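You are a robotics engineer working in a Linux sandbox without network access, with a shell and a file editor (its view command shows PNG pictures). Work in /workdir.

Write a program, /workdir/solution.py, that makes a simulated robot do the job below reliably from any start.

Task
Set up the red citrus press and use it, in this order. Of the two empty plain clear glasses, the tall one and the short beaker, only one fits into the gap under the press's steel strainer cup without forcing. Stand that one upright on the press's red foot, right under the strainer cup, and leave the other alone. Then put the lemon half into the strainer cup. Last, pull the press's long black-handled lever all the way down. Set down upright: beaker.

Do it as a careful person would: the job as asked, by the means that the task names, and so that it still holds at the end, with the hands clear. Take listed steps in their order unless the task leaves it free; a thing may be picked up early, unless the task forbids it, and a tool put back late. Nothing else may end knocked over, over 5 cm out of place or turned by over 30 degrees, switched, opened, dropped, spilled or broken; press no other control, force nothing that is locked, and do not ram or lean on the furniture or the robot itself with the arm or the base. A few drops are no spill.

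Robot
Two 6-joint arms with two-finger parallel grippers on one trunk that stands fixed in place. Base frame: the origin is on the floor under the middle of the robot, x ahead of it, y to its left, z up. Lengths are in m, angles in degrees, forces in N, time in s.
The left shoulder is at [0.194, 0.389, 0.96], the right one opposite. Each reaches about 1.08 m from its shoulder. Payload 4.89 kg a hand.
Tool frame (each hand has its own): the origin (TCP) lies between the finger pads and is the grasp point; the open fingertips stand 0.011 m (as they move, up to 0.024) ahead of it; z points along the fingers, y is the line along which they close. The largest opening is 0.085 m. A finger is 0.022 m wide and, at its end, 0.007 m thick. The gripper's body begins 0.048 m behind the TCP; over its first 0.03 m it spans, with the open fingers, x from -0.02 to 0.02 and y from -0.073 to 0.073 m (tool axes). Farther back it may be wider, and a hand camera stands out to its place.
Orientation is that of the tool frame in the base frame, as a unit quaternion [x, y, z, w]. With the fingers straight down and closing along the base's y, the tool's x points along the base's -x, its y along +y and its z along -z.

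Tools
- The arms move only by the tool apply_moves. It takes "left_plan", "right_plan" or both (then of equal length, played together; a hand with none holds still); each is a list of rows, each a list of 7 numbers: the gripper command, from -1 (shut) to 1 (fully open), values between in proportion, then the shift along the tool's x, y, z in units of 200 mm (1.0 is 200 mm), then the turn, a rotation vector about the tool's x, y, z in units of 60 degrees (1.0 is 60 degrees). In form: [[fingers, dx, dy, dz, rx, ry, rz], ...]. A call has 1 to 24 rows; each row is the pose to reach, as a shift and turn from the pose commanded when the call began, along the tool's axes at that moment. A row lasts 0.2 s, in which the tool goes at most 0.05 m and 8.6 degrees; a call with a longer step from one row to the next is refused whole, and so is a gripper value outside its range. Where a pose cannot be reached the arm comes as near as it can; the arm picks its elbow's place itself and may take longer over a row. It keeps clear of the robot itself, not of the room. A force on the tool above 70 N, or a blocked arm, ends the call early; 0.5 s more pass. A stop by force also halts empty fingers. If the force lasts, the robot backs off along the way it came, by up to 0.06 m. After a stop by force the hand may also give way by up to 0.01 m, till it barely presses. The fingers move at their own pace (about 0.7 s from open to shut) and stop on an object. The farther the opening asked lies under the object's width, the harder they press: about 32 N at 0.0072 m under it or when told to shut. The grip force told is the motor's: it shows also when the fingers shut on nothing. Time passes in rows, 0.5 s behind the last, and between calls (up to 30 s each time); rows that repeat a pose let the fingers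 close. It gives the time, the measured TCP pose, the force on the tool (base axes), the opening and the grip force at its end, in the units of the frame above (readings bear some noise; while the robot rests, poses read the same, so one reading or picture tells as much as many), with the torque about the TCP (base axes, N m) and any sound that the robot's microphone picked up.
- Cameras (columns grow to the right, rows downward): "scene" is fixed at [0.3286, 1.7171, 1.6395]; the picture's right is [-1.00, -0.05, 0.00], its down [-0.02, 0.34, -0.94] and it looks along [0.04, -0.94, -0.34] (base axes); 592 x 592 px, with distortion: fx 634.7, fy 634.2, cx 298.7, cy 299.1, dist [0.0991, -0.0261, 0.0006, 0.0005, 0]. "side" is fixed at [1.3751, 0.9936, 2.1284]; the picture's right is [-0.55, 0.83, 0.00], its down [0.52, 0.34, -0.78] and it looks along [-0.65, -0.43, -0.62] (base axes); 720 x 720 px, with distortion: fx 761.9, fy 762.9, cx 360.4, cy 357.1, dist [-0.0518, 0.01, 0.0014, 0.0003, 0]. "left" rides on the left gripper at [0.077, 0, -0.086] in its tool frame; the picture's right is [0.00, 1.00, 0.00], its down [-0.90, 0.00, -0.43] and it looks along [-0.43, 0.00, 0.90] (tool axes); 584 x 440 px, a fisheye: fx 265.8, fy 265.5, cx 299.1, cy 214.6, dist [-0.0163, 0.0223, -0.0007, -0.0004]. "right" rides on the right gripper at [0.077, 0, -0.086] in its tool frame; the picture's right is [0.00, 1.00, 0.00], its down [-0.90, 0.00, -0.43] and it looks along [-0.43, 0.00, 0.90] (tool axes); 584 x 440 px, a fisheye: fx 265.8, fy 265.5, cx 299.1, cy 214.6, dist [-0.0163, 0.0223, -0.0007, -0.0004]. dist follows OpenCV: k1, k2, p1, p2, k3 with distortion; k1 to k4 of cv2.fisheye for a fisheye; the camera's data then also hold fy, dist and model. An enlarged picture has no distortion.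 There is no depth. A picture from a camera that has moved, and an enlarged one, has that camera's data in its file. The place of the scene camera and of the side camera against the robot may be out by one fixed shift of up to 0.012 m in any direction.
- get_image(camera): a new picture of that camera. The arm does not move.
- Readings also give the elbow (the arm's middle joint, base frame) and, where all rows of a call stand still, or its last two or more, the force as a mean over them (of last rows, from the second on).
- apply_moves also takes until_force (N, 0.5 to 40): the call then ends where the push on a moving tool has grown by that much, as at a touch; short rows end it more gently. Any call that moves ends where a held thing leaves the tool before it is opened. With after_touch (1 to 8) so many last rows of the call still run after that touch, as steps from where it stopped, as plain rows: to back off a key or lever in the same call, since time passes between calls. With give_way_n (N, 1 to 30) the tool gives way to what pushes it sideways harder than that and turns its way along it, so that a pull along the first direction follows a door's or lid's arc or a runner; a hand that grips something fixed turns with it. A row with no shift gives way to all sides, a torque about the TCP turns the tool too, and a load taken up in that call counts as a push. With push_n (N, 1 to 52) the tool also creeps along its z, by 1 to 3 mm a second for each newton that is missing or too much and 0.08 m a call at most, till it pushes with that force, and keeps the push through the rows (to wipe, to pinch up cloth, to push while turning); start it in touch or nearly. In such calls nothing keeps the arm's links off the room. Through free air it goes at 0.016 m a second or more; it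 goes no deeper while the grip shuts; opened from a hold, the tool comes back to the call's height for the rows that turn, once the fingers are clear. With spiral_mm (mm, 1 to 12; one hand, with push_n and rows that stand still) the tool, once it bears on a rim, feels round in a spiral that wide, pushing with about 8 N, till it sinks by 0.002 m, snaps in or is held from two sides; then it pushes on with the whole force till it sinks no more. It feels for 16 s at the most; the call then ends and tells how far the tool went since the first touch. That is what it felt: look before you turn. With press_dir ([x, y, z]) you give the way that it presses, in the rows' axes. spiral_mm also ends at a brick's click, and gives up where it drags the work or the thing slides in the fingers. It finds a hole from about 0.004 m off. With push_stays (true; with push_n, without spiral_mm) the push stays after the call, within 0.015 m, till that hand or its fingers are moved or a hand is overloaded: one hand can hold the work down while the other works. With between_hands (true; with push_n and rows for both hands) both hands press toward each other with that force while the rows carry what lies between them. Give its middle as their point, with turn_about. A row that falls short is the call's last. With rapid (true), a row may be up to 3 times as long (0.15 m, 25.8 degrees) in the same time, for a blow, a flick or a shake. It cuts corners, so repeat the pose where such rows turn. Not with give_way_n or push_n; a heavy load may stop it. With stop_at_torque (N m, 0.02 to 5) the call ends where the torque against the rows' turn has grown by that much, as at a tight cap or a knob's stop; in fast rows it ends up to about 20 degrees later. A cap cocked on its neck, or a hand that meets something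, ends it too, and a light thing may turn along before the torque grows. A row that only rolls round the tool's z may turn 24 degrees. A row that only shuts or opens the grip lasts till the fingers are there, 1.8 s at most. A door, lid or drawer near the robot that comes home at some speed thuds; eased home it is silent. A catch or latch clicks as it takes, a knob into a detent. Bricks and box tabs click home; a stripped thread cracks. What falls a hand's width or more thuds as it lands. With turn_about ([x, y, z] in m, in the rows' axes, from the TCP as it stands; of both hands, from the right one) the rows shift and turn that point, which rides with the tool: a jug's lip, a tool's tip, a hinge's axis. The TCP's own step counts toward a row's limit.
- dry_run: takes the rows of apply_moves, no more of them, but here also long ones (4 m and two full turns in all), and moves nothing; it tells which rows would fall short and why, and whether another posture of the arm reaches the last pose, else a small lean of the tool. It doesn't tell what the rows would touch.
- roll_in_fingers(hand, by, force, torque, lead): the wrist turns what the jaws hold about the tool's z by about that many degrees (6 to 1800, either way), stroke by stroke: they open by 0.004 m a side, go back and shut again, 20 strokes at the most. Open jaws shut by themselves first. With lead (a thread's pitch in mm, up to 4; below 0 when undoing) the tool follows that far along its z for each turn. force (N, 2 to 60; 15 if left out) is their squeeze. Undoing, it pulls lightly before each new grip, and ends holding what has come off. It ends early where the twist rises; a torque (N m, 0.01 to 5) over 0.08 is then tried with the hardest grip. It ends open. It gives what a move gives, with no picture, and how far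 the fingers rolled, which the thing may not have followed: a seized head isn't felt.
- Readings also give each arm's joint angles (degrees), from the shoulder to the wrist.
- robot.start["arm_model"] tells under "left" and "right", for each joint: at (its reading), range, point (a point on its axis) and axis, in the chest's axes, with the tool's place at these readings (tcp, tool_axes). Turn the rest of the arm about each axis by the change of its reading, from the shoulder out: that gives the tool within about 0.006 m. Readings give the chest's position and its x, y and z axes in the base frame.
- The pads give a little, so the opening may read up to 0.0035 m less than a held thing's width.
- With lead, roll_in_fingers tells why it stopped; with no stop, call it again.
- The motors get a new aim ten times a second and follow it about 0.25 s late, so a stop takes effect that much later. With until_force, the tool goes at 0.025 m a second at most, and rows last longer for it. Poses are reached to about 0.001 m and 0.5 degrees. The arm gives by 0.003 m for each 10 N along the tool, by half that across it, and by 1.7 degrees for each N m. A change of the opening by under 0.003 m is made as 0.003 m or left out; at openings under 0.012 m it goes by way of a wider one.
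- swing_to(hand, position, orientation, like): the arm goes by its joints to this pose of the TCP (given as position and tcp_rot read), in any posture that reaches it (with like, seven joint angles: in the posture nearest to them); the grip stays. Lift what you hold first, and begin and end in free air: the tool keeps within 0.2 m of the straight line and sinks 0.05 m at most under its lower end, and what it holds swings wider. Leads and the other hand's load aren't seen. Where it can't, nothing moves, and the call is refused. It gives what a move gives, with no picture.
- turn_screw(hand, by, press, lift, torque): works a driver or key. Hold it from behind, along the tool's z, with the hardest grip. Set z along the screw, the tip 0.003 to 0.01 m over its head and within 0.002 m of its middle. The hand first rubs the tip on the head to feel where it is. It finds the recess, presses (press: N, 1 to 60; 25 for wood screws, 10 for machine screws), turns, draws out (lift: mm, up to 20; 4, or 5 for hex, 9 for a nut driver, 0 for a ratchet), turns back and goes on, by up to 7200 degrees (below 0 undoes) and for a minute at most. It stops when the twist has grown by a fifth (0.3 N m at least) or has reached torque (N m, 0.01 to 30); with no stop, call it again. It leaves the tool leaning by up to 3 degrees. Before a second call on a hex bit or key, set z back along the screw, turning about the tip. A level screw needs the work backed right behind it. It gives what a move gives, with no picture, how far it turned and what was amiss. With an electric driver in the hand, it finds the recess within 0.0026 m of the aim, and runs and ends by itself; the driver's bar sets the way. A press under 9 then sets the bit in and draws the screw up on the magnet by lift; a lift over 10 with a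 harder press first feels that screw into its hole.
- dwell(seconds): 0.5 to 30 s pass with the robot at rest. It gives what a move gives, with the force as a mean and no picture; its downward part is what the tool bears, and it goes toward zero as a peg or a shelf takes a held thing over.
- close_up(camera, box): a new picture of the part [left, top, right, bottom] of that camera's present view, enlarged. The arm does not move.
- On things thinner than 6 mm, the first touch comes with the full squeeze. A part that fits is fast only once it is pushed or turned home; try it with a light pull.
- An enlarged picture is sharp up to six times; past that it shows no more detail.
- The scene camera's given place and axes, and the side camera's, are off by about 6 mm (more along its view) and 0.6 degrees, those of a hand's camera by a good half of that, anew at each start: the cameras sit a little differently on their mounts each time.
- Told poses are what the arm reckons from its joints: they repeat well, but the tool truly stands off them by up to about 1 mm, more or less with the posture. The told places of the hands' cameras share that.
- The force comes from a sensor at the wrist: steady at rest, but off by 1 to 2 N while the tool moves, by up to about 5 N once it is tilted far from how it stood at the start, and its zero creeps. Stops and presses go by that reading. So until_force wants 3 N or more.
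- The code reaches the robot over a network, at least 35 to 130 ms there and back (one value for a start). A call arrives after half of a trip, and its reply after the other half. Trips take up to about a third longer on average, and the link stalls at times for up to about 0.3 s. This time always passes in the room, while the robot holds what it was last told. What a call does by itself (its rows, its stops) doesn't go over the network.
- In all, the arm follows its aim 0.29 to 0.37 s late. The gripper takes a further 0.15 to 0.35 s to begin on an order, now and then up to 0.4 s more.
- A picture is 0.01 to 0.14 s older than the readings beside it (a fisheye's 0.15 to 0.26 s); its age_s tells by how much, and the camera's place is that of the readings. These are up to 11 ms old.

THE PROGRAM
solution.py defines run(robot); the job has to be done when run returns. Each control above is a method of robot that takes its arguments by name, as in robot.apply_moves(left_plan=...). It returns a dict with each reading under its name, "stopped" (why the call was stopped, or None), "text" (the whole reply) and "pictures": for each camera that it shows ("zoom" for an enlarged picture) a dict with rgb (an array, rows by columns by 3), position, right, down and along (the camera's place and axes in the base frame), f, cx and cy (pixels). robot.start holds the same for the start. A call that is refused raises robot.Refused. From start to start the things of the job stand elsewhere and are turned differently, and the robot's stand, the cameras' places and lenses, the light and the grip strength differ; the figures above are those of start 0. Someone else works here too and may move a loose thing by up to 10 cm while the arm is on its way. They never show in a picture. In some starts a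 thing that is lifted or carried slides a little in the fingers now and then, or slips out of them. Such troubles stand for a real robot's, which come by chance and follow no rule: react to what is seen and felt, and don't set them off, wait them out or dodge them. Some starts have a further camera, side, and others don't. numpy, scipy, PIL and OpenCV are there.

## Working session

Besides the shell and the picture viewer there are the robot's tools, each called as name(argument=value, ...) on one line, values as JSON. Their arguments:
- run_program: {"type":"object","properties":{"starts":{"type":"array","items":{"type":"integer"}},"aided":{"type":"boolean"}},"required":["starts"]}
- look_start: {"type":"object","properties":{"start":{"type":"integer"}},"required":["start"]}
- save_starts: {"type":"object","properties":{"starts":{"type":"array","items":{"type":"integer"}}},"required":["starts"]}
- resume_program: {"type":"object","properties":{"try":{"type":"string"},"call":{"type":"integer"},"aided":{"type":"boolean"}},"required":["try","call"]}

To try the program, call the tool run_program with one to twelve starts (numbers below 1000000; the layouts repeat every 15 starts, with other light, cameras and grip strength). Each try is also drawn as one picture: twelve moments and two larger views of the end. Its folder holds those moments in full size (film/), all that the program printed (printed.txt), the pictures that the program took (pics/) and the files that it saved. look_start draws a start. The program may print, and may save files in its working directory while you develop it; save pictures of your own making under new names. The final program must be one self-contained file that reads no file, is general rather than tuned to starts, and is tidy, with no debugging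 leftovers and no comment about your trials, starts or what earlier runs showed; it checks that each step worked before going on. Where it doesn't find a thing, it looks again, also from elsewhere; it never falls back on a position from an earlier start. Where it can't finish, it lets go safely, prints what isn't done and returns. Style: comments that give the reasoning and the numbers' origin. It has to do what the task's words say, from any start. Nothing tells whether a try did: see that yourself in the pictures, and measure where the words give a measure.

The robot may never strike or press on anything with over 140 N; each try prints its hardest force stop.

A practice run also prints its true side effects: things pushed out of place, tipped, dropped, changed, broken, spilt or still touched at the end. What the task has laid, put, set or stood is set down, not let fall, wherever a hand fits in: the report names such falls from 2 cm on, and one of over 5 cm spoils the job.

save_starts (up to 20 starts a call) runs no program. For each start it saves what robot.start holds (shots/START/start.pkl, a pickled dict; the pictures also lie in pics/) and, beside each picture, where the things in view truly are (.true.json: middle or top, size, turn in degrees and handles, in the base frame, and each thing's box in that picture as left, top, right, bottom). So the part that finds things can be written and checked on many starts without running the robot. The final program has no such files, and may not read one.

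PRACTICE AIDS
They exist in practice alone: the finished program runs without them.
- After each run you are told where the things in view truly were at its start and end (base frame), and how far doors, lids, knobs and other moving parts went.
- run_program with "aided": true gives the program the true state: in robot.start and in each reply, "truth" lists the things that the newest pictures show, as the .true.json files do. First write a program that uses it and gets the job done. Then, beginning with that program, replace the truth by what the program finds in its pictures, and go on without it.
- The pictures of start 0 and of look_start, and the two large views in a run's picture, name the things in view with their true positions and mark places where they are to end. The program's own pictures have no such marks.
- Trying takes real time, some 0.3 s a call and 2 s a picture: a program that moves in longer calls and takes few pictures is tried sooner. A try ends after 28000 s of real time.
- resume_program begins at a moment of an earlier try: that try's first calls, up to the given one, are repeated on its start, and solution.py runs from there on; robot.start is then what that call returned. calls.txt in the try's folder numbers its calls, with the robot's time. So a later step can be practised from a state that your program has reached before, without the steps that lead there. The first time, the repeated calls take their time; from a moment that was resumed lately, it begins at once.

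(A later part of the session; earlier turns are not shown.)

```bash
cd /workdir; ls; wc -l src/*.py; cat build.sh; cat src/60_job.py
```

```text
__pycache__
build.sh
dev.py
devsol.py
ds.py
exp1.py
exp2.py
exp3.py
feas.py
feas2.py
inject.py
lay.pkl
lay.py
lib.py
mont.py
mounts.pkl
old
pics
rep.py
runs
shots
solution.py
spy.py
src
start0
summ.py
t1.py
t10.py
t11.py
t12.py
t13.py
t14.py
t15.py
t16.py
t17.py
t18.py
t19.py
t2.py
t20.py
t21.py
t22.py
t23.py
t24.py
t25.py
t26.py
t3.py
t4.py
t5.py
t6.py
t7.py
t8.py
t9.py
v
   27 src/00_head.py
  117 src/10_kin.py
   62 src/20_world.py
  250 src/30_arm.py
  245 src/40_vision.py
  156 src/50_plan.py
  512 src/60_job.py
 1369 total
#!/bin/bash
cd /workdir; cat src/[0-9]*.py > lib.py


# ---------------------------------------------------------------------------------------------------
# The job
# ---------------------------------------------------------------------------------------------------

# A chance match fits well under half of an outline; a rim is fainter than the lemon, and partly lost in glare.
# Over the whole counter chance has more tries, and a rim has to fit better.
LEAST_SCORE, LEAST_SURVEY_SCORE = {BEAKER: 0.35, LEMON: 0.55}, 0.42
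# Heading in the press's frame, elevation and distance for looking over the counter: steep, so little is hidden.
SURVEYS = ((0, 65, 0.55), (-40, 70, 0.5), (-80, 60, 0.5), (25, 60, 0.5))
# How far off the strainer's axis a thing counts as in place. The juice falls into the middle half of the
# beaker's mouth, and whatever lies on the grid is in the cup.
IN_PLACE = {BEAKER: RADIUS[BEAKER] / 2, LEMON: CUP_RADIUS}
# A thing further off than this is worth centring. The lemon would ride up the cup's wall and get caught
# under the edge of the dome.
CENTRED = {BEAKER: 0.008, LEMON: 0.007}


def must(stopped):
    if stopped:
        raise GiveUp(f"the arm was stopped: {stopped}")


class Job:
    def __init__(self, robot):
        self.robot = robot
        self.arms = [Arm(robot, hand) for hand in ("left", "right")]
        self.arm = self.arms[0]  # the one that looks and carries; chosen once the press is found
        self.mount = np.zeros(6)  # of that arm's camera
        self.press = self.board = None
        self.places = {}  # the middle of each thing's underside, for as long as it can be trusted
        self.strength = 0.0
        self.surveys = itertools.cycle(SURVEYS)

    # What is in the way

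    def other(self, arm):
        return self.arms[arm is self.arms[0]]

    def things(self, without=None):
        """The fixtures and the loose things; these are padded by the error of a look from afar."""
        shapes = [self.press.holds(union(list(FIXTURES.values())))]
        shapes += [post(*place[:2], RADIUS[name] + 0.006, place[2], place[2] + HEIGHT[name] + 0.003)
                   for name, place in self.places.items() if name != without]
        if self.board:
            shapes.append(self.board.holds(box((*-BOARD_SIZE / 2 - 0.006, 0), (*BOARD_SIZE / 2 + 0.006, BOARD_Z))))
        return union(shapes)

    def room(self, arm, without=None):
        other = self.other(arm)
        return union([self.things(without), self.press.holds(raised_lever), other.as_obstacle(other.pose)])

    def airspace(self, arm):
        return union([self.room(arm), self.press.holds(CLUTTER)])

    def on_surface(self, name, places):
        """The places, set on the counter, the foot or the board, whose edges are known to about 0.003 m.

        The lemon may also lean on an edge, the lower the farther out, until its whole cut face is off it.
        """
        low, z = places * FLAT + (COUNTER_Z + 0.005) * UP, COUNTER_Z
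        overhang = (0.003, RADIUS[LEMON] + 0.002) if name == LEMON else (0.005, 0.006)
        for frame, shape, top in ((self.press, FIXTURES["foot"], FOOT_Z), (self.board, BOARD, BOARD_Z)):
            if frame:
                z = np.maximum(z, np.interp(shape(frame.from_base(low)), overhang, (top, COUNTER_Z)))
        return places * FLAT + z[..., None] * UP

    # Looking

    def view(self, camera, picture):
        return View(camera, picture, self.mount if camera == self.arm.hand else np.zeros(6))

    def picture(self, camera):
        self.robot.dwell(seconds=0.5)  # a picture is up to 0.26 s old, and has to be of the arm at rest
        return self.view(camera, self.robot.get_image(camera=camera)["pictures"][camera])

    def zoom(self, view, points):
        """An enlargement round these points, which is sharper and exposed for them alone; None if out of view."""
        pixels = view.project(points)
        pixels = np.clip(pixels[pixels[:, 0] > -1e3], 0, np.array(view.rgb.shape[1::-1]) - 1)
        if len(pixels) == 0 or np.ptp(pixels, axis=0).min() < 16:
            return None
        reply = self.robot.close_up(camera=view.name, box=[int(v) for v in (*pixels.min(0), *pixels.max(0))])
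        return self.view(view.name, reply["pictures"]["zoom"])

    def zoom_on(self, view, places, height):
        """An enlargement that shows the whole of a thing of this height at any of the places."""
        edge = places[[0, 0, -1, -1], [0, -1, 0, -1]]
        edge = edge + 0.045 * unit(edge - edge.mean(0))
        return self.zoom(view, np.concatenate([edge, edge + height * UP]))

    def look(self, target, heading, elevation, distance, margin=0.02):
        """A picture of a target (press frame) from the free viewpoint nearest to the one asked for, or None."""
        changes = sorted(itertools.product((0, 15, -15, 30, -30, 50, -50), (0, 10, -10, -20), (1, 1.2, 0.85, 1.45)),
                         key=lambda c: abs(c[0]) / 20 + abs(c[1]) / 10 + abs(c[2] - 1) * 6)
        target, heading = self.press.to_base(target), heading + np.degrees(self.press.yaw)
        poses = [viewpoint(target, heading + a, elevation + b, distance * c) for a, b, c in changes]
        room = self.airspace(self.arm)
        free = self.arm.slack(*map(np.array, zip(*poses)), room, joined=False)
        for k in np.flatnonzero(free > margin)[:5]:
            if self.arm.travel(poses[k], room):
                return self.picture(self.arm.hand)
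        return None

    def find_press(self):
        """Find the press roughly with all cameras at once, and give the work to the arm nearest its open side."""
        views = [self.view(camera, picture) for camera, picture in self.robot.start["pictures"].items()]
        for swivel in (45, -90, 45, None):
            press, _ = match_press(views)
            zooms = [self.zoom(view, corners(press.origin + COUNTER_Z * UP, 0.17, 0.25)) for view in views]
            press, score = match_press([zoom for zoom in zooms if zoom] or views)
            if score > 0.5:
                self.press, open_side = press, press.to_base([0, 0.25, COUNTER_Z])
                self.arm = min(self.arms, key=lambda arm: np.linalg.norm(arm.kin.point[0] - open_side))
                return
            if swivel:
                # Nothing is known of the room yet, so the hands only rise and turn on the spot to look again.
                for arm in self.arms:
                    arm.follow([(arm.pos + 0.05 * UP, turn(UP, np.radians(swivel)) @ arm.rot)], until_force=10)
                views = [self.picture(view.name) for view in views]
        raise GiveUp("the press is nowhere to be seen")

    def measure_press(self):
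        """Fit the press and the camera's mount to grid and screws, until three or more views agree to 0.002 m."""
        middle = (0, 0, (FOOT_Z + GRID_Z) / 2)
        outline = [*corners([*(FOOT_LOW + FOOT_HIGH) / 2, FOOT_Z], 0.115, 0), *corners([0, 0, GRID_Z], 0.06, 0)]
        zooms = []
        # The first look keeps well away, as the press's place is still rough.
        for sight in (((0.1, 0.2, 0.95), 0, 65, 0.55, 0.05), (middle, 0, 50, 0.28), (middle, -90, 50, 0.3),
                      (middle, -45, 60, 0.35), (middle, -120, 40, 0.35), (middle, 20, 65, 0.4)):
            view = self.look(*sight)
            if view and not zooms:
                self.press, _ = match_press([view], self.press)
            zoom = view and self.zoom(view, self.press.to_base(outline))
            if not zoom:
                continue
            zooms.append(zoom)
            agreed = []
            for _ in range(2):  # the second round searches for the marks from the better fit
                marks = [mark for zoom in zooms for mark in press_marks(zoom, self.press)]
                if len(marks) >= 3:
                    self.press, self.mount[:], misses = fit_press(marks, self.press)
                    agreed = [point[2] for (_, point, _), miss in zip(marks, misses) if miss < 0.002]
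            if len(zooms) >= 3 and len(agreed) >= 9 and agreed.count(GRID_Z) >= 2:
                return
        raise GiveUp("the press could not be measured")

    def scores(self, view, name, places):
        if not view:
            return np.zeros(places.shape[:2])
        scores = lemon_scores(view, places) if name == LEMON else rim_scores(view, name, places)
        return scores * possible(view, self.press, name, places)

    def spot(self, view, name, near, reach):
        """A thing's place to 0.001 m, within reach of where it is expected; None if it isn't there."""
        right = view.camera()[1][:, 0]  # a search area that lies square in the picture is enlarged most
        places = near + grid([0, 0, 0], reach, 0.001) @ turn(UP, np.arctan2(right[1], right[0])).T
        in_cup = near[2] > SPOUT_Z
        places = places if in_cup else self.on_surface(name, places)
        zoom = self.zoom_on(view, places, HEIGHT[name])
        scores = self.scores(zoom, name, places)
        found = scores.max() > LEAST_SCORE[name]
        if in_cup and not found:
            # The steel mirrors the lemon and dulls its outline. But the lemon also hides the grid's inner rings.
            found = scores.max() > 0.25 and match_grid(zoom, self.press, RADIUS[LEMON] - 0.006, 0.003)[1] < 0.23
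        return places[peak(scores)] if found else None

    def seek_lemon(self, view, tiles):
        """Enlarge the likeliest spots in turn. The board gets its own enlargements, else its glare hides the lemon."""
        if self.board:
            halves = [self.board.to_base(grid([x, 0, BOARD_Z], 0.07, 0.002)) for x in (-0.055, 0.055)]
            tiles = tiles + [(places, self.zoom_on(view, places, HEIGHT[LEMON])) for places in halves]
        hints = []
        for places, zoom in tiles:
            scores = self.scores(zoom, LEMON, places)
            if scores.max() > 0.2:
                hints.append((scores.max(), places[peak(scores)]))
        for _, hint in sorted(hints, key=lambda hint: -hint[0])[:4]:
            place = self.spot(view, LEMON, hint, 0.025)
            if place is not None:
                self.places[LEMON] = place
                return

    def survey(self):
        """Find anew all that isn't in the press yet, from one viewpoint after the other until nothing is missing."""
        self.places = {name: place for name, place in self.places.items() if self.in_place(name)}
        rims = {name: [] for name in (BEAKER, TALL_GLASS) if name not in self.places}
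        # The counter's whole width, as far as the bar's tools, in six tiles that are enlarged one by one.
        area = self.press.to_base(grid([0.17, 0.15, COUNTER_Z], (0.27, 0.38), 0.002))
        tiles = [np.ix_(rows, columns) for rows in np.array_split(range(area.shape[0]), 2)
                 for columns in np.array_split(range(area.shape[1]), 3)]
        guess = None
        for sight in itertools.islice(self.surveys, len(SURVEYS)):
            view = self.look((0.1, 0.22, 0.95), *sight)
            if not view:
                continue
            board, score = match_board(view, grid(self.press.to_base([0.15, 0.25, 0]), 0.45, 0.004), 0.004)
            if score > 0.5:
                self.board = board
            places = self.on_surface(BEAKER, area)
            zooms = [self.zoom_on(view, area[tile], HEIGHT[TALL_GLASS]) for tile in tiles]
            for name, maps in rims.items():
                scores = np.zeros(area.shape[:2])
                for tile, zoom in zip(tiles, zooms):
                    scores[tile] = self.scores(zoom, name, places[tile])
                maps.append(cv2.GaussianBlur(cv2.dilate(scores, np.ones((3, 3))), (0, 0), 0.7))
                if len(maps) > 1:
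                    # One view can't tell a high rim from a low one farther off. Two views that agree on a
                    # place have measured the rim's height, and so told the beaker from the tall glass.
                    agreed = np.sort(maps, axis=0)[-2]
                    if agreed.max() > LEAST_SURVEY_SCORE:
                        self.places[name] = places[peak(agreed)]
                    elif name == TALL_GLASS:
                        guess = places[peak(agreed)]
            if LEMON not in self.places:
                self.seek_lemon(view, [(places[tile], zoom) for tile, zoom in zip(tiles, zooms)])
            if self.board and len(self.places) == len(RADIUS):
                return
        if guess is not None:  # it is only to be avoided, so a faint sighting is better than none
            self.places.setdefault(TALL_GLASS, guess)

    def target(self, name):
        return self.press.to_base([0, 0, FOOT_Z if name == BEAKER else GRID_Z])

    def in_place(self, name, tolerance=IN_PLACE):
        return name in self.places and np.linalg.norm(self.places[name] - self.target(name)) < tolerance.get(name, 0)

    def check(self, name):
        """Look whether a thing is in its place in the press, from up to three sides."""
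        target = self.target(name)
        self.places.pop(name, None)
        # The beaker's rim is seen from low down, in under the strainer.
        elevation, reach = (32, 0.04) if name == BEAKER else (55, 0.02)
        for heading in (-70, -100, -30):
            view = self.look(self.press.from_base(target) + 0.7 * HEIGHT[name] * UP, heading, elevation, 0.24)
            place = view and self.spot(view, name, target, reach)
            if place is not None:
                self.places[name] = place
                break
        return self.in_place(name)

    def find(self, name):
        """Look over the counter and into the press, which hides its inside from afar; if need be, twice."""
        for _ in range(2):
            if name not in self.places:
                self.survey()
            if name not in self.places:
                self.check(name)
        if name not in self.places:
            raise GiveUp(f"the {name} is nowhere to be seen")

    # Moving the beaker and the lemon

    def plan(self, name, banned):
        """A plan and the place it leads to: the thing's place in the press if possible, else (None, None)."""
        room, source, target = self.room(self.arm, without=name), self.places[name], self.target(name)

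        def attempt(start, end, dips):
            plans = (plan_move(self.arm, room, self.press, name, start, end, dip, banned) for dip in dips)
            return next(filter(None, plans), None)

        # A lemon that is taken askew would hang too low to pass over the cup's rim.
        plan = not leans(source) and attempt(source, target, DIPS[name])
        if plan:
            return plan, target
        if not self.in_place(name):
            # What can't go straight into the press is first set down on a free spot before the foot.
            for x, y in ((0.02, 0.15), (0.08, 0.16), (-0.05, 0.15), (0.14, 0.2), (0.02, 0.22)):
                spot = self.press.to_base([x, y, COUNTER_Z])
                plan = attempt(spot, target, DIPS[name]) and attempt(source, spot, DIPS[name] + STEEP_DIPS[name])
                if plan:
                    return plan, spot
        return None, None

    def holding(self):
        """The motor also pulls on fingers that have shut on nothing, so they must stand apart too."""
        return self.arm.gripping and self.arm.opening > 0.035

    def take(self, name):
        """Shut the fingers on a thing, and tell whether they have it."""
        arm = self.arm
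        if name == BEAKER:
            # 0.01 m under its width gives the full squeeze, which shows how strong this gripper is.
            arm.grip(2 * RADIUS[BEAKER] - 0.01)
            self.strength = arm.squeeze
            return arm.opening > 2 * RADIUS[BEAKER] - 0.006
        # The lemon is 0.052 m wide between the pads and bears about 30 N unharmed. A gripper that is
        # stronger is asked for just 0.006 m under that width.
        arm.grip(0 if self.strength < 32 else 0.046)
        return self.holding()

    def withdraw(self, way):
        """Leave a thing by the way that leads to it, slowly while the fingers are still beside it."""
        top, looking, near, _ = way.poses
        if self.arm.pos[2] < near[0][2]:  # a hand that was stopped higher up must not go on down
            stopped = self.arm.follow([near], speed=0.07)
            must(stopped if stopped != SHORT else None)
        must(self.arm.follow([looking, top], speed=0.12))

    def escape(self, name):
        """Leave a thing that has slipped and may stand between the fingers: open, back off, then rise."""
        arm, room = self.arm, self.room(self.arm, without=name)
        arm.grip(OPEN_FOR[name] if arm.pos[2] < SPOUT_Z else LET_GO[name])
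        backs = [moved(arm.aim, 0.004 * UP - back * unit(arm.rot[:, 2] * FLAT)) for back in (0.015, 0.06, 0.12)]
        paths = [[back, moved(back, max(ABOVE_Z - back[0][2], 0.04) * UP)] for back in backs]
        must(arm.follow(max(paths, key=lambda path: min(arm.clearance(path, room), AMPLE)), speed=0.06))

    def leave_here(self, name):
        """Let go of a thing that has touched down on the way, to take it anew from there."""
        self.places[name] = self.on_surface(name, self.arm.pos + 0.004 * unit(self.arm.rot[:, 2] * FLAT))
        self.escape(name)

    def set_down(self, name, way):
        """Stand the held thing at the end of a way, by touch since it may have slid; let go, and leave."""
        arm, end = self.arm, way.poses[-1]
        arm.touch_down()
        if np.linalg.norm((end[0] - arm.pos) * FLAT) > 0.02:
            # The beaker stands short of the spout, and the hand's height tells how far it has slid. Over
            # 0.005 m would bring the hand too near the strainer; a lean of 10 degrees shows as just as much.
            slid = arm.pos[2] - end[0][2]
            if abs(slid) > 0.005:
                print(f"The {name} slid by {slid:.3f} m in the fingers.")
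                self.leave_here(name)
                return
            arm.follow([moved(arm.aim, SKIM * UP), moved(end, (slid + SKIM) * UP)], speed=0.04)
            arm.touch_down()
        arm.grip(LET_GO[name])
        self.withdraw(way)

    def carry(self, name, plan):
        """Carry the held thing and set it down. Returns False if the way proved blocked."""
        arm, passed = self.arm, []
        for pose in plan.carry:
            # The beaker feels its way over the foot's edge, which would tip it if it had only just slipped.
            feeling = {"until_force": 3} if name == BEAKER and pose is plan.carry[-1] else {}
            if arm.follow([pose], speed=0.04 if not passed else 0.07 if name == BEAKER else 0.12, **feeling):
                break
            passed.append(pose)
            if name == LEMON and arm.squeeze < 15:  # it has slid to a narrower part of its dome
                arm.grip(min(arm.asked, arm.opening - 0.0055))
        else:
            self.set_down(name, plan.put)
            return True
        # The move was cut short. Once all has settled, the fingers tell whether the thing is still there.
        # The lemon then goes all the way back; the beaker is always close over a surface.
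        arm.read(self.robot.dwell(seconds=1))
        way_back = passed[::-1] if name == LEMON else passed[-1:]
        stopped = self.holding() and arm.follow(way_back or [arm.aim], speed=0.06)
        if not self.holding():
            print(f"The {name} slipped out of the fingers.")
            self.escape(name)
            return True
        must(stopped)
        print(f"The {name} met something on its way.")
        arm.touch_down()
        self.leave_here(name)
        return False

    def move(self, name, plan, target):
        """Try a plan once. Returns False if the plan itself was at fault and should not be tried again."""
        arm, source = self.arm, self.places[name]
        top, looking, near, grasp = plan.pick.poses
        if not (arm.travel(top, self.airspace(arm), OPEN_FOR[name])
                and arm.reaches([looking, near, grasp, *plan.carry, *plan.put.poses[::-1]])):
            return False
        del self.places[name]
        stopped = arm.follow([looking], speed=0.1)
        if stopped:
            seen = None
        elif source[2] > SPOUT_Z:  # it was just seen from higher up, where the cup's wall hides less of it
            seen = source
        else:
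            seen = self.spot(self.picture(arm.hand), name, source, 0.03)
        if seen is None or np.linalg.norm(seen - source) > 0.005:
            # The plan has no room to spare for a thing that stands elsewhere, so it is made anew.
            print(f"The {name} is not where it was seen.")
            if seen is not None:
                self.places[name] = seen
            must(arm.follow([top]))
            return not stopped
        near, grasp, lifted = (moved(pose, seen - source) for pose in (near, grasp, plan.carry[0]))
        if arm.follow([near, grasp], speed=0.06, until_force=8) or not self.take(name):
            print(f"The fingers missed the {name}.")
            arm.grip(OPEN_FOR[name])
            self.withdraw(plan.pick)
            return False
        workable = self.carry(name, plan._replace(carry=[lifted, *plan.carry[1:]]))
        if name not in self.places and np.allclose(target, self.target(name)):
            self.check(name)
        return workable

    def bring(self, name):
        """Find a thing and move it, afresh after each mishap, until it is seen in its place."""
        banned, centrings, trouble = set(), 0, "it was lost or moved again and again"
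        for _ in range(12):
            self.find(name)
            centrings += self.in_place(name)
            if self.in_place(name, CENTRED) or centrings > 3:
                return
            plan, target = self.plan(name, banned)
            if plan and not self.move(name, plan, target):
                banned |= {("pick", plan.pick.heading), ("put", plan.put.heading)}
            elif not plan and not self.in_place(name):
                trouble = "there is no clear way to move it"
                del self.places[name]  # a fresh look may show more room
                banned.clear()
        if not self.in_place(name):
            raise GiveUp(f"the {name} is not in its place: {trouble}")

    # The lever

    def plan_lever(self):
        """The arms and holds that can follow the whole arc: the roomiest and squarest first."""
        options, things = [], self.things()
        swings, leans = (0, 15, -15, 30, -30, 180, 160, 200), (0, -20, 20, 35, 50, 60)
        for hold, arm in itertools.product(map(Hold._make, itertools.product(swings, leans, (1, -1))), self.arms):
            path = lever_path(self.press, hold)
            free = arm.clearance(path, things)
            if free > 2 * LEAST and arm.clearance(path[:2], self.press.holds(raised_lever)) > LEAST:
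                # Room beyond 0.025 m is of no use. Swinging by 30 degrees costs 0.006 m, leaning by 60 half of that.
                merit = min(free, 0.025) - 0.012 * abs(np.sin(np.radians(hold.swing))) - 0.003 * abs(hold.lean) / 60
                options.append((merit, arm, hold))
        return [option[1:] for option in sorted(options, key=lambda option: -option[0])]

    def make_way(self, arm, path):
        """If the other arm is near the path, park it at the nearest free spot round its own shoulder."""
        other = self.other(arm)
        room, wanted = self.airspace(other), min(0.04, arm.clearance(path, self.things()))
        if arm.clearance(path, other.as_obstacle(other.pose)) >= wanted:
            return True
        spots = [(other.kin.point[0] * FLAT + out * level(heading) + z * UP, tool_rot(heading, 90))
                 for heading in range(-120, 121, 20) for out, z in ((0.33, 1.25), (0.33, 1.4), (0.22, 1.47))]
        return any(other.clearance([pose], room) > 0.025 and arm.clearance(path, other.as_obstacle(pose)) >= wanted
                   and other.travel(pose, room)
                   for pose in sorted(spots, key=lambda pose: np.linalg.norm(pose[0] - other.pos)))

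    def lever_angle(self, arm):
        _, y, z = self.press.from_base(arm.pos) - PIVOT
        return np.degrees(np.arctan2(z, y))

    def work_lever(self, arm, hold):
        """Grip the handle, pull it to its stop and lead it back. Returns whether it went all the way."""
        arm.grip(0)
        if abs(arm.opening - 2 * HANDLE_RADIUS) > 0.006:
            return False
        # The dome meets the lemon about 2 degrees above the stop, so the end of the arc is taken slowly.
        stopped = (arm.follow(lever_arc(self.press, hold, LEVER_UP, 12), speed=0.08)
                   or arm.follow(lever_arc(self.press, hold, 12, 4), speed=0.02))
        # The lemon yields at about 30 N on the handle. Each half degree of aim adds up to 6 N through the
        # arm's give; at the stop the push still grows but the hand goes no further.
        idle, push, lowest = arm.force[2], 0.0, self.lever_angle(arm)
        for angle in (1, *np.arange(0, -6.1, -0.5)):
            stopped = stopped or arm.follow([lever_pose(self.press, hold, angle)], speed=0.015)
            gained = max(lowest - self.lever_angle(arm), 0)
            push, lowest = max(push, arm.force[2] - idle), lowest - gained
            if stopped or push > 42 or (push > 30 and gained < 0.03):
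                break
        # The hand's height gives the angle to about 0.5 degrees, provided that it still has the handle.
        done = push > 25 and lowest < 1.5 and arm.opening > 2 * HANDLE_RADIUS - 0.006
        if done:
            self.robot.dwell(seconds=3)  # for the juice to run
        # First the load comes off; the last degrees are eased home.
        free = max(self.lever_angle(arm), 6)
        near = max(free, LEVER_UP - 8)
        for first, last, speed in ((free, free, 0.02), (free, near, 0.08), (near, LEVER_UP - 0.5, 0.02)):
            if arm.follow(lever_arc(self.press, hold, first, last), speed=speed):
                break
        return done

    def pull_lever(self):
        for arm, hold in self.plan_lever()[:6]:
            path = lever_path(self.press, hold)
            if not (self.make_way(arm, path) and arm.travel(path[0], self.airspace(arm)) and arm.reaches(path[1::2])):
                continue
            done = not arm.follow(path[1:2], speed=0.06, until_force=8) and self.work_lever(arm, hold)
            arm.grip(MAX_OPENING)
            must(arm.follow([moved(arm.aim, -0.1 * arm.rot[:, 2])], speed=0.1))
            if done:
                return
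        raise GiveUp("the lever could not be pulled all the way down")

    def let_go(self):
        """Set down by touch whatever a hand still holds, and draw that hand back."""
        for arm in self.arms:
            if arm.gripping:
                arm.touch_down()
                arm.grip(arm.opening + 0.012)
                arm.follow([moved(arm.aim, -0.08 * arm.rot[:, 2])], speed=0.05, until_force=8)


def run(robot):
    job = Job(robot)
    to_do = ["stand the beaker under the strainer", "put the lemon half into the strainer", "pull the lever down"]
    try:
        job.find_press()
        job.measure_press()
        job.bring(BEAKER)
        to_do.pop(0)
        job.places.pop(LEMON, None)  # it was last seen a while ago
        job.bring(LEMON)
        to_do.pop(0)
        if not job.check(BEAKER):  # no juice is pressed unless the beaker is still there to catch it
            to_do.insert(0, "stand the beaker under the strainer again")
            job.bring(BEAKER)
            to_do.pop(0)
        job.pull_lever()
    except (GiveUp, robot.Refused) as reason:
        print(f"Not done: {'; '.join(to_do)} ({reason}).")
        job.let_go()
    else:
        print("Done: the beaker and the lemon half are in place, and the lever went all the way down.")
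```

```bash
cd /workdir; cat src/00_head.py src/20_world.py src/30_arm.py
```

```text
"""Set up the citrus press and use it: beaker under the strainer, lemon half into it, lever down.

1. The press is found by its red paint and then measured with a hand camera from several sides.
2. The glasses are found by their rims, the lemon half by its yellow outline. Each thing is seen once
   more from close by before the fingers go round it, as someone may have moved it, and again after
   it has been set down.
3. The space round the press is tight, so each move is first tried on a model of the arm and the bar.
4. The lever is led along its arc until the hand feels the end stop. It has a return spring and no
   catch, so it is led back up rather than left to fly up.

Lengths are in m and forces in N. Angles are in degrees, except that joint angles and yaws are in
radians. A pose is a pair: the TCP's position, and the tool's axes as the columns of a matrix.
"""
import itertools
from collections import namedtuple

import cv2
import numpy as np
from scipy.optimize import least_squares
from scipy.spatial.transform import Rotation

UP = np.array([0.0, 0.0, 1.0])
FLAT = np.array([1.0, 1.0, 0.0])


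class GiveUp(Exception):
    """The job can't be carried on safely."""


# ---------------------------------------------------------------------------------------------------
# Sizes of the press, the things and the bar, measured in calibrated pictures to about 1 mm
# ---------------------------------------------------------------------------------------------------
# The press's frame has its origin under the strainer's middle, x along the lever's pivot and y
# from the column toward the strainer. Where that frame lies is always found by camera.

COUNTER_Z, FOOT_Z, SPOUT_Z, GRID_Z, CUP_RIM_Z = 0.900, 0.912, 1.022, 1.075, 1.085
CUP_RADIUS = 0.047
FOOT_LOW, FOOT_HIGH = np.array([-0.070, -0.125]), np.array([0.070, 0.070])
SCREWS = np.array([[x, y, FOOT_Z + 0.001] for x in (-0.056, 0.056) for y in (0.056, -0.112)])
PIVOT = np.array([0.0, -0.090, 1.135])
LEVER_UP = 100.0  # above level; all the way down it lies level
LEVER_LENGTH, HANDLE_RADIUS = 0.32, 0.013  # the black handle is its last 0.1 m

# The gap between foot and spout is 0.11 m: it takes the beaker, but not the tall glass.
BEAKER, TALL_GLASS, LEMON = "beaker", "tall glass", "lemon half"
RADIUS = {BEAKER: 0.033, TALL_GLASS: 0.033, LEMON: 0.029}
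HEIGHT = {BEAKER: 0.085, TALL_GLASS: 0.150, LEMON: 0.036}
LEMON_DOME = 0.033  # its height without the nipple
BOARD_SIZE, BOARD_Z = np.array([0.28, 0.18]), 0.922  # the cutting board
BOARD = box((*-BOARD_SIZE / 2, 0), (*BOARD_SIZE / 2, BOARD_Z))


def strainer(p):
    """The cup, cut to a funnel below (0.68 and 0.73: sine and cosine of its 43 degree slope), and the spout."""
    cup = post(0, 0, CUP_RADIUS, 1.037, CUP_RIM_Z)(p)
    funnel = (np.hypot(p[..., 0], p[..., 1]) - 0.006) * 0.68 - (p[..., 2] - 1.037) * 0.73
    return np.minimum(np.maximum(cup, funnel), post(0, 0, 0.006, SPOUT_Z, 1.04)(p))


def lever_axes(angle):
    """The way along the lever, and the way its handle goes when it is pulled."""
    c, s = np.cos(np.radians(angle)), np.sin(np.radians(angle))
    return np.array([0, c, s]), np.array([0, s, -c])


def raised_lever(p):
    """The bar, and the half ball on it that comes down over the lemon."""
    along, ahead = lever_axes(LEVER_UP)
    from_mouth = p - (PIVOT + 0.09 * along + 0.045 * ahead)
    dome = np.maximum(np.linalg.norm(from_mouth, axis=-1) - 0.043, dot(from_mouth, ahead))
    return np.minimum(rod(PIVOT, PIVOT + LEVER_LENGTH * along, HANDLE_RADIUS)(p), dome)


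# What the arms keep out of, in the press's frame: the press itself, and the bar's own bottles and
# tools, which line the counter beyond it.
FIXTURES = {
    "counter": box((-0.115, -0.225, 0.0), (2.0, 0.545, COUNTER_Z)),
    "foot": box((*FOOT_LOW, 0.89), (*FOOT_HIGH, FOOT_Z)),
    "column": box((-0.02, -0.105, COUNTER_Z), (0.02, -0.074, 1.152)),
    "bracket": box((-0.011, -0.075, 1.055), (0.011, -0.04, 1.08)),
    "strainer": strainer,
    "syrup": post(0.165, -0.03, 0.046, COUNTER_Z, 1.065),
    "pump": rod((0.165, -0.03, 1.098), (0.165, 0.06, 1.096), 0.018),
    "bottles": box((0.25, -0.225, COUNTER_Z), (2.0, 0.035, 1.17)),
    "mat": box((0.35, -0.06, COUNTER_Z), (2.0, 0.24, 0.92)),
    "shakers": box((0.5, -0.06, COUNTER_Z), (2.0, 0.24, 1.1)),
}
# A loose thing may stand anywhere on the counter, so free travel stays above the tallest of them.
CLUTTER = box((-0.115, -0.225, 0.0), (2.0, 0.545, COUNTER_Z + HEIGHT[TALL_GLASS] + 0.01))


# ---------------------------------------------------------------------------------------------------
# The arms
# ---------------------------------------------------------------------------------------------------

MAX_OPENING = 0.085
CAMERA, CAMERA_TILT = np.array([0.077, 0.0, -0.086]), 25.5  # the hand camera, as the robot's data give it
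TRUNK = union([box((-0.1, -0.56, 0.7), (0.19, 0.56, 0.8)), post(0, 0, 0.09, 0.8, 1.6)])  # shoulder beam and mast
SHORT = "it fell short of its aim"


def hand_spheres(opening):
    """The gripper as rows of x, y, z and radius in the tool frame, from its description and from pictures."""
    half = opening / 2
    tip = 0.024 - 0.013 * (opening / MAX_OPENING) ** 2  # the fingers swing forward as they shut
    fingers = [(x, side * (half + 0.006), tip - back, 0.006)
               for side in (1, -1) for x in (-0.005, 0.005) for back in (0.006, 0.02, 0.034)]
    links = [(x, side * y, z, 0.01) for side in (1, -1) for x in (-0.009, 0.009)
             for y, z in ((half + 0.022, tip - 0.048), (half / 2 + 0.041, tip - 0.075), (0.06, -0.088))]
    palm = [(0, y, -0.064, 0.018) for y in (-0.02, 0, 0.02)]
    body = [(0, 0, z, 0.039) for z in (-0.12, -0.15, -0.18, -0.21, -0.24, -0.265)]
    plug = [(-0.055, y, z, 0.001) for y in (-0.016, 0, 0.016) for z in (-0.085, -0.096, -0.108, -0.12)]
    camera = [(x, y, z, 0.001) for y in (-0.013, 0.013)
              for x, z in ((0.088, -0.081), (0.066, -0.091), (0.099, -0.103), (0.076, -0.114))]
    return np.array(fingers + links + palm + body + plug + camera)


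class Kinematics:
    """An arm with an upright first axis, three parallel axes and a two-axis wrist, from robot.start."""
    JOINTS = [0, 1, 3, 4, 5, 6]  # the third of the seven readings is always zero

    def __init__(self, start, hand):
        model = start["arm_model"][hand]
        chest, axes = np.array(start["chest position"]), np.array(start["chest axes"])
        self.q0 = np.radians(model["at"])[self.JOINTS]
        self.low, self.high = np.radians(model["range"])[self.JOINTS].T
        self.point = chest + np.array(model["point"])[self.JOINTS] @ axes
        self.axis = unit(np.array(model["axis"])[self.JOINTS] @ axes)
        self.tcp = chest + np.array(model["tcp"]) @ axes
        self.rot = Rotation.from_matrix((np.array(model["tool_axes"]) @ axes).T).as_matrix()
        self.hand_length = dot(self.tcp - self.point[4], self.rot[:, 2])
        self.wrist = self.tcp - self.hand_length * self.rot[:, 2]
        # The arm keeps the posture it is in: the one whose solution gives back its present angles.
        self.posture = min(itertools.product((1, -1), repeat=2), key=lambda posture: np.nan_to_num(
            np.abs(self.inverse(self.tcp[None], self.rot[None], posture) - self.q0).max(), nan=np.inf))

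    def forward(self, q):
        """Joint points (n, 6, 3), joint axes (n, 6, 3), TCP (n, 3) and tool axes (n, 3, 3)."""
        rot, shift = np.tile(np.eye(3), (len(q), 1, 1)), np.zeros((len(q), 3))
        points, axes = [], []
        for j in range(6):
            points.append(apply(rot, self.point[j]) + shift)
            axes.append(apply(rot, self.axis[j]))
            rot = rot @ turn(self.axis[j], q[:, j] - self.q0[j])
            shift = points[-1] - apply(rot, self.point[j])
        return np.stack(points, 1), np.stack(axes, 1), apply(rot, self.tcp) + shift, rot @ self.rot

    def inverse(self, pos, rot, posture=None):
        """Joint angles (n, 6) in closed form, worked out as changes t0 to t5 from q0; NaN out of reach."""
        shoulder_side, wrist_side = posture or self.posture
        p, w, normal = self.point, self.axis, self.axis[1]

        # The first joint turns the arm's plane until the wrist lies at its fixed offset from it.
        wrist = pos - self.hand_length * rot[:, :, 2] - p[0]
        with np.errstate(invalid="ignore"):
            offset = dot(self.wrist - p[0], normal) / np.hypot(wrist[:, 0], wrist[:, 1])
            t0 = angle_about(w[0], normal, wrist) + shoulder_side * np.arccos(offset)
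        back = turn(w[0], -np.nan_to_num(t0))
        wrist, rot = apply(back, wrist) + p[0], back @ rot

        # The fifth axis lies in that plane and square to the fingers, which settles the wrist.
        link = wrist_side * unit(np.cross(normal, rot[:, :, 2]) + 1e-9)
        pitch = angle_about(normal, w[4], link)
        pitched = turn(normal, pitch) @ self.rot
        t4 = angle_about(link, pitched[:, :, 2], rot[:, :, 2])
        bent = turn(link, t4) @ pitched
        t5 = angle_about(rot[:, :, 2], bent[:, :, 0], rot[:, :, 0]) * np.sign(dot(w[5], self.rot[:, 2]))

        # Upper arm and forearm span the rest, by the law of cosines.
        reach = wrist - dot(self.wrist - p[4], w[4]) * link - p[1]
        upper, fore, reach = (v - dot(v, normal)[..., None] * normal for v in (p[2] - p[1], p[3] - p[2], reach))
        a, b = np.linalg.norm(upper), np.linalg.norm(fore)
        cosine = (dot(reach, reach) - a * a - b * b) / (2 * a * b)
        bend = angle_about(normal, upper, fore)
        t2 = np.sign(bend) * np.arccos(np.clip(cosine, -1, 1)) - bend
        t1 = angle_about(normal, upper + apply(turn(normal, t2), fore), reach)

        q = self.q0 + np.stack([t0, t1, t2 * np.sign(dot(w[2], normal)),
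                                (pitch - t1 - t2) * np.sign(dot(w[3], normal)), t4, t5], 1)
        middle = (self.low + self.high) / 2
        q = middle + (q - middle + np.pi) % (2 * np.pi) - np.pi
        q[np.isnan(t0) | (np.abs(cosine) > 1)] = np.nan
        return q


class Arm:
    """One arm: its last readings, its moves, and how much room a move would leave."""

    def __init__(self, robot, hand):
        self.robot, self.hand = robot, hand
        self.kin = Kinematics(robot.start, hand)
        self.read(robot.start)
        # Rows count from the commanded pose, which under load is not the measured one.
        self.aim, self.asked = self.pose, MAX_OPENING

    def read(self, reply):
        self.pos = np.array(reply[self.hand + "_position"], float)
        self.rot = Rotation.from_quat(reply[self.hand + "_tcp_rot"]).as_matrix()
        self.pose = (self.pos, self.rot)
        self.force = np.array(reply[self.hand + "_force"], float)
        self.opening, self.squeeze = reply[self.hand + "_opening"], reply[self.hand + "_grip_force"]
        self.gripping = self.squeeze > 4  # idle, the motor reads under 1 N

    def plan_for(self, pos, rot):
        """Poses in the base frame as the plan argument of apply_moves or dry_run."""
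        p0, r0 = self.aim
        rows = np.column_stack([np.full(len(pos), 2 * self.asked / MAX_OPENING - 1), (pos - p0) @ r0 / 0.2,
                                Rotation.from_matrix(r0.T @ rot).as_rotvec(degrees=True) / 60])
        return {self.hand + "_plan": rows.round(5).tolist()}

    def follow(self, poses, opening=None, speed=0.2, **options):
        """Go through the poses on straight lines. Returns why the arm stopped early, or None."""
        if opening is not None:
            self.asked = float(np.clip(opening, 0, MAX_OPENING))
        # A row lasts 0.2 s and may turn 8.6 degrees; a call has 24 rows at most.
        pos, rot = subdivide([self.aim, *poses], 0.2 * speed, min(7.5, 80 * speed))
        for first in range(1, len(pos), 24):
            p, r = pos[first:first + 24], rot[first:first + 24]
            reply = self.robot.apply_moves(**self.plan_for(p, r), **options)
            self.read(reply)
            # An empty hand that is well off its aim has fallen short too; a loaded one is merely bent aside.
            astray = np.linalg.norm(self.pos - p[-1]) > 0.008 or angle_between(self.rot, r[-1]) > 3.5
            short = any("out of reach" in key for key in reply) or (astray and not self.gripping)
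            stopped = reply["stopped"] or (SHORT if short else None)
            self.aim = self.pose if stopped else (p[-1], r[-1])
            if stopped:
                return stopped
        return None

    def grip(self, opening):
        self.follow([self.aim], opening)

    def touch_down(self):
        """Sink slowly until what is held stands on something; 3 N is the least that can be felt for sure."""
        self.follow([moved(self.aim, (COUNTER_Z - self.pos[2]) * UP)], speed=0.012, until_force=3)

    def reaches(self, poses):
        """Whether the robot itself agrees that it can go through these poses."""
        reply = self.robot.dry_run(**self.plan_for(*map(np.array, zip(*poses))))
        return self.hand + " hand would fall short" not in reply

    def joints(self, pose):
        return self.kin.inverse(pose[0][None], pose[1][None])[0]

    def spheres(self, q):
        """Centres (n, 25, 3) and radii along the links: the first 6 make the upper arm, the last 8 the wrist."""
        points, axes, _, _ = self.kin.forward(q)
        _, shoulder, elbow, fourth, fifth, _ = points.swapaxes(0, 1)
        upper_end = elbow + dot(shoulder - elbow, axes[:, 1])[:, None] * axes[:, 1]
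        wrist = fifth + dot(self.kin.wrist - self.kin.point[4], self.kin.axis[4]) * axes[:, 4]
        links = [(shoulder, upper_end, 0.06, 6), (upper_end, elbow, 0.062, 2), (elbow, fourth, 0.047, 9),
                 (fourth + 0.15 * (fourth - fifth), fifth, 0.044, 4), (fifth + 0.2 * (fifth - wrist), wrist, 0.044, 4)]
        centres = [a[:, None] + np.linspace(0, 1, count)[:, None] * (b - a)[:, None] for a, b, _, count in links]
        return np.concatenate(centres, 1), np.concatenate([[radius] * count for _, _, radius, count in links])

    def as_obstacle(self, pose):
        """This arm at a pose, as a shape for the other arm to avoid; three balls enclose the hand."""
        centres, radii = self.spheres(self.joints(pose)[None])
        hand = pose[0] - np.outer([0.04, 0.1, 0.18], pose[1][:, 2])
        centres, radii = np.concatenate([centres[0], hand]), np.concatenate([radii, [0.085, 0.1, 0.05]])
        return lambda p: (np.linalg.norm(p[..., None, :] - centres, axis=-1) - radii).min(-1)

    def slack(self, pos, rot, room, opening=MAX_OPENING, held=None, joined=True):
        """For each pose, the gap that is left to the room, to the robot itself and to the joints' limits."""
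        q = self.kin.inverse(pos, rot)
        impossible = np.isnan(q).any(1)
        if joined:  # along a path no joint may jump
            impossible[1:] |= np.abs(np.diff(q, axis=0)).max(1) > 0.5
        q[impossible] = self.kin.q0
        hand = hand_spheres(opening) if held is None else np.concatenate([hand_spheres(opening), held])
        hand_centres = pos[:, None] + hand[:, :3] @ rot.transpose(0, 2, 1)
        centres, radii = self.spheres(q)
        # The links are modelled more roughly than the hand, so they get 0.012 m extra.
        to_room = np.minimum((room(hand_centres) - hand[:, 3]).min(1), (room(centres) - radii).min(1) - 0.012)

        # Hand and wrist stay 0.02 m off the robot, or its own guard would bend the path.
        base = self.kin.point[0]
        own = union([rod(centres[:, :1], centres[:, 5:6], 0.06), rod(base + 0.02 * UP, base - 0.16 * UP, 0.07), TRUNK])
        outer = np.concatenate([hand_centres, centres[:, -8:]], 1)
        to_robot = (own(outer) - np.concatenate([hand[:, 3], radii[-8:]])).min(1) - 0.02

        # Besides the joints' ends, a straight elbow and a straight wrist (both singular) are limits, and so
        # is a wrist folded past 145 degrees, where the hand meets the forearm. 4 degrees are kept in hand;
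        # each further one counts as 0.003 m.
        elbow, fold = np.degrees(q[:, 2]), np.degrees(np.abs(q[:, 4]))
        to_ends = np.degrees(np.minimum(q - self.kin.low, self.kin.high - q).min(1))
        to_limits = (np.minimum.reduce([to_ends, elbow - 11.5, fold - 17, 145 - fold]) - 4) * 0.003
        return np.where(impossible, -1.0, np.minimum.reduce([to_room, to_robot, to_limits]))

    def clearance(self, poses, room, opening=MAX_OPENING, held=None):
        """The least slack on straight lines through the poses."""
        return self.slack(*subdivide(poses, 0.02, 6), room, opening, held).min()

    def route(self, goal, room, wanted):
        """Closely spaced poses to the goal, straight in joint angles or by way of one detour; else None."""
        q0, q1 = self.joints(self.aim), self.joints(goal)
        if np.isnan([q0, q1]).any():
            return None
        ends = np.array([self.aim[0], goal[0]])
        end_slack = self.slack(ends, np.array([self.aim[1], goal[1]]), room, joined=False)

        def leg(a, b):
            count = int(np.degrees(np.abs(b - a).max()) / 2.5) + 2
            _, _, pos, rot = self.kin.forward(a + np.linspace(0, 1, count)[:, None] * (b - a))
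            # An end may have less slack than is wanted; the demand then grows with the distance from it.
            eased = (end_slack - 0.002 + 0.15 * np.linalg.norm(pos[:, None] - ends, axis=-1)).min(1)
            return list(zip(pos, rot))[1:] if (self.slack(pos, rot, room) >= np.minimum(eased, wanted)).all() else None

        direct = leg(q0, q1)
        if direct:
            return direct
        # Detours are scattered ever wider round the straight line; the shortest one that is free is taken.
        rng = np.random.default_rng(0)
        spread = np.repeat([0.15, 0.3, 0.5, 0.8], 150)[:, None]
        vias = q0 + rng.uniform(0.1, 0.9, spread.shape) * (q1 - q0) + spread * rng.normal(size=(len(spread), 6))
        vias = vias[np.argsort(np.linalg.norm(vias - q0, axis=1) + np.linalg.norm(vias - q1, axis=1))]
        _, _, pos, rot = self.kin.forward(vias)
        same_posture = np.abs(self.kin.inverse(pos, rot) - vias).max(1) < 0.02
        for via in vias[same_posture & (self.slack(pos, rot, room, joined=False) > wanted)]:
            first = leg(q0, via)
            second = first and leg(via, q1)
            if second:
                return first + second
        return None

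    def travel(self, goal, room, opening=MAX_OPENING):
        """Go to a pose through free air. Returns whether the arm got there."""
        path = self.route(goal, room, 0.025) or self.route(goal, room, 0.012)
        if not path:
            return False
        # The finely checked path is thinned out to steps that just fit into one row each.
        rows = [self.aim]
        for pose, following in zip(path, path[1:]):
            if np.linalg.norm(following[0] - rows[-1][0]) > 0.04 or angle_between(rows[-1][1], following[1]) > 7.4:
                rows.append(pose)
        stopped = self.follow(rows[1:] + [goal], opening, speed=0.22)
        if stopped not in (None, SHORT):
            raise GiveUp(f"the {self.hand} arm was stopped on its way: {stopped}")
        return not stopped
```

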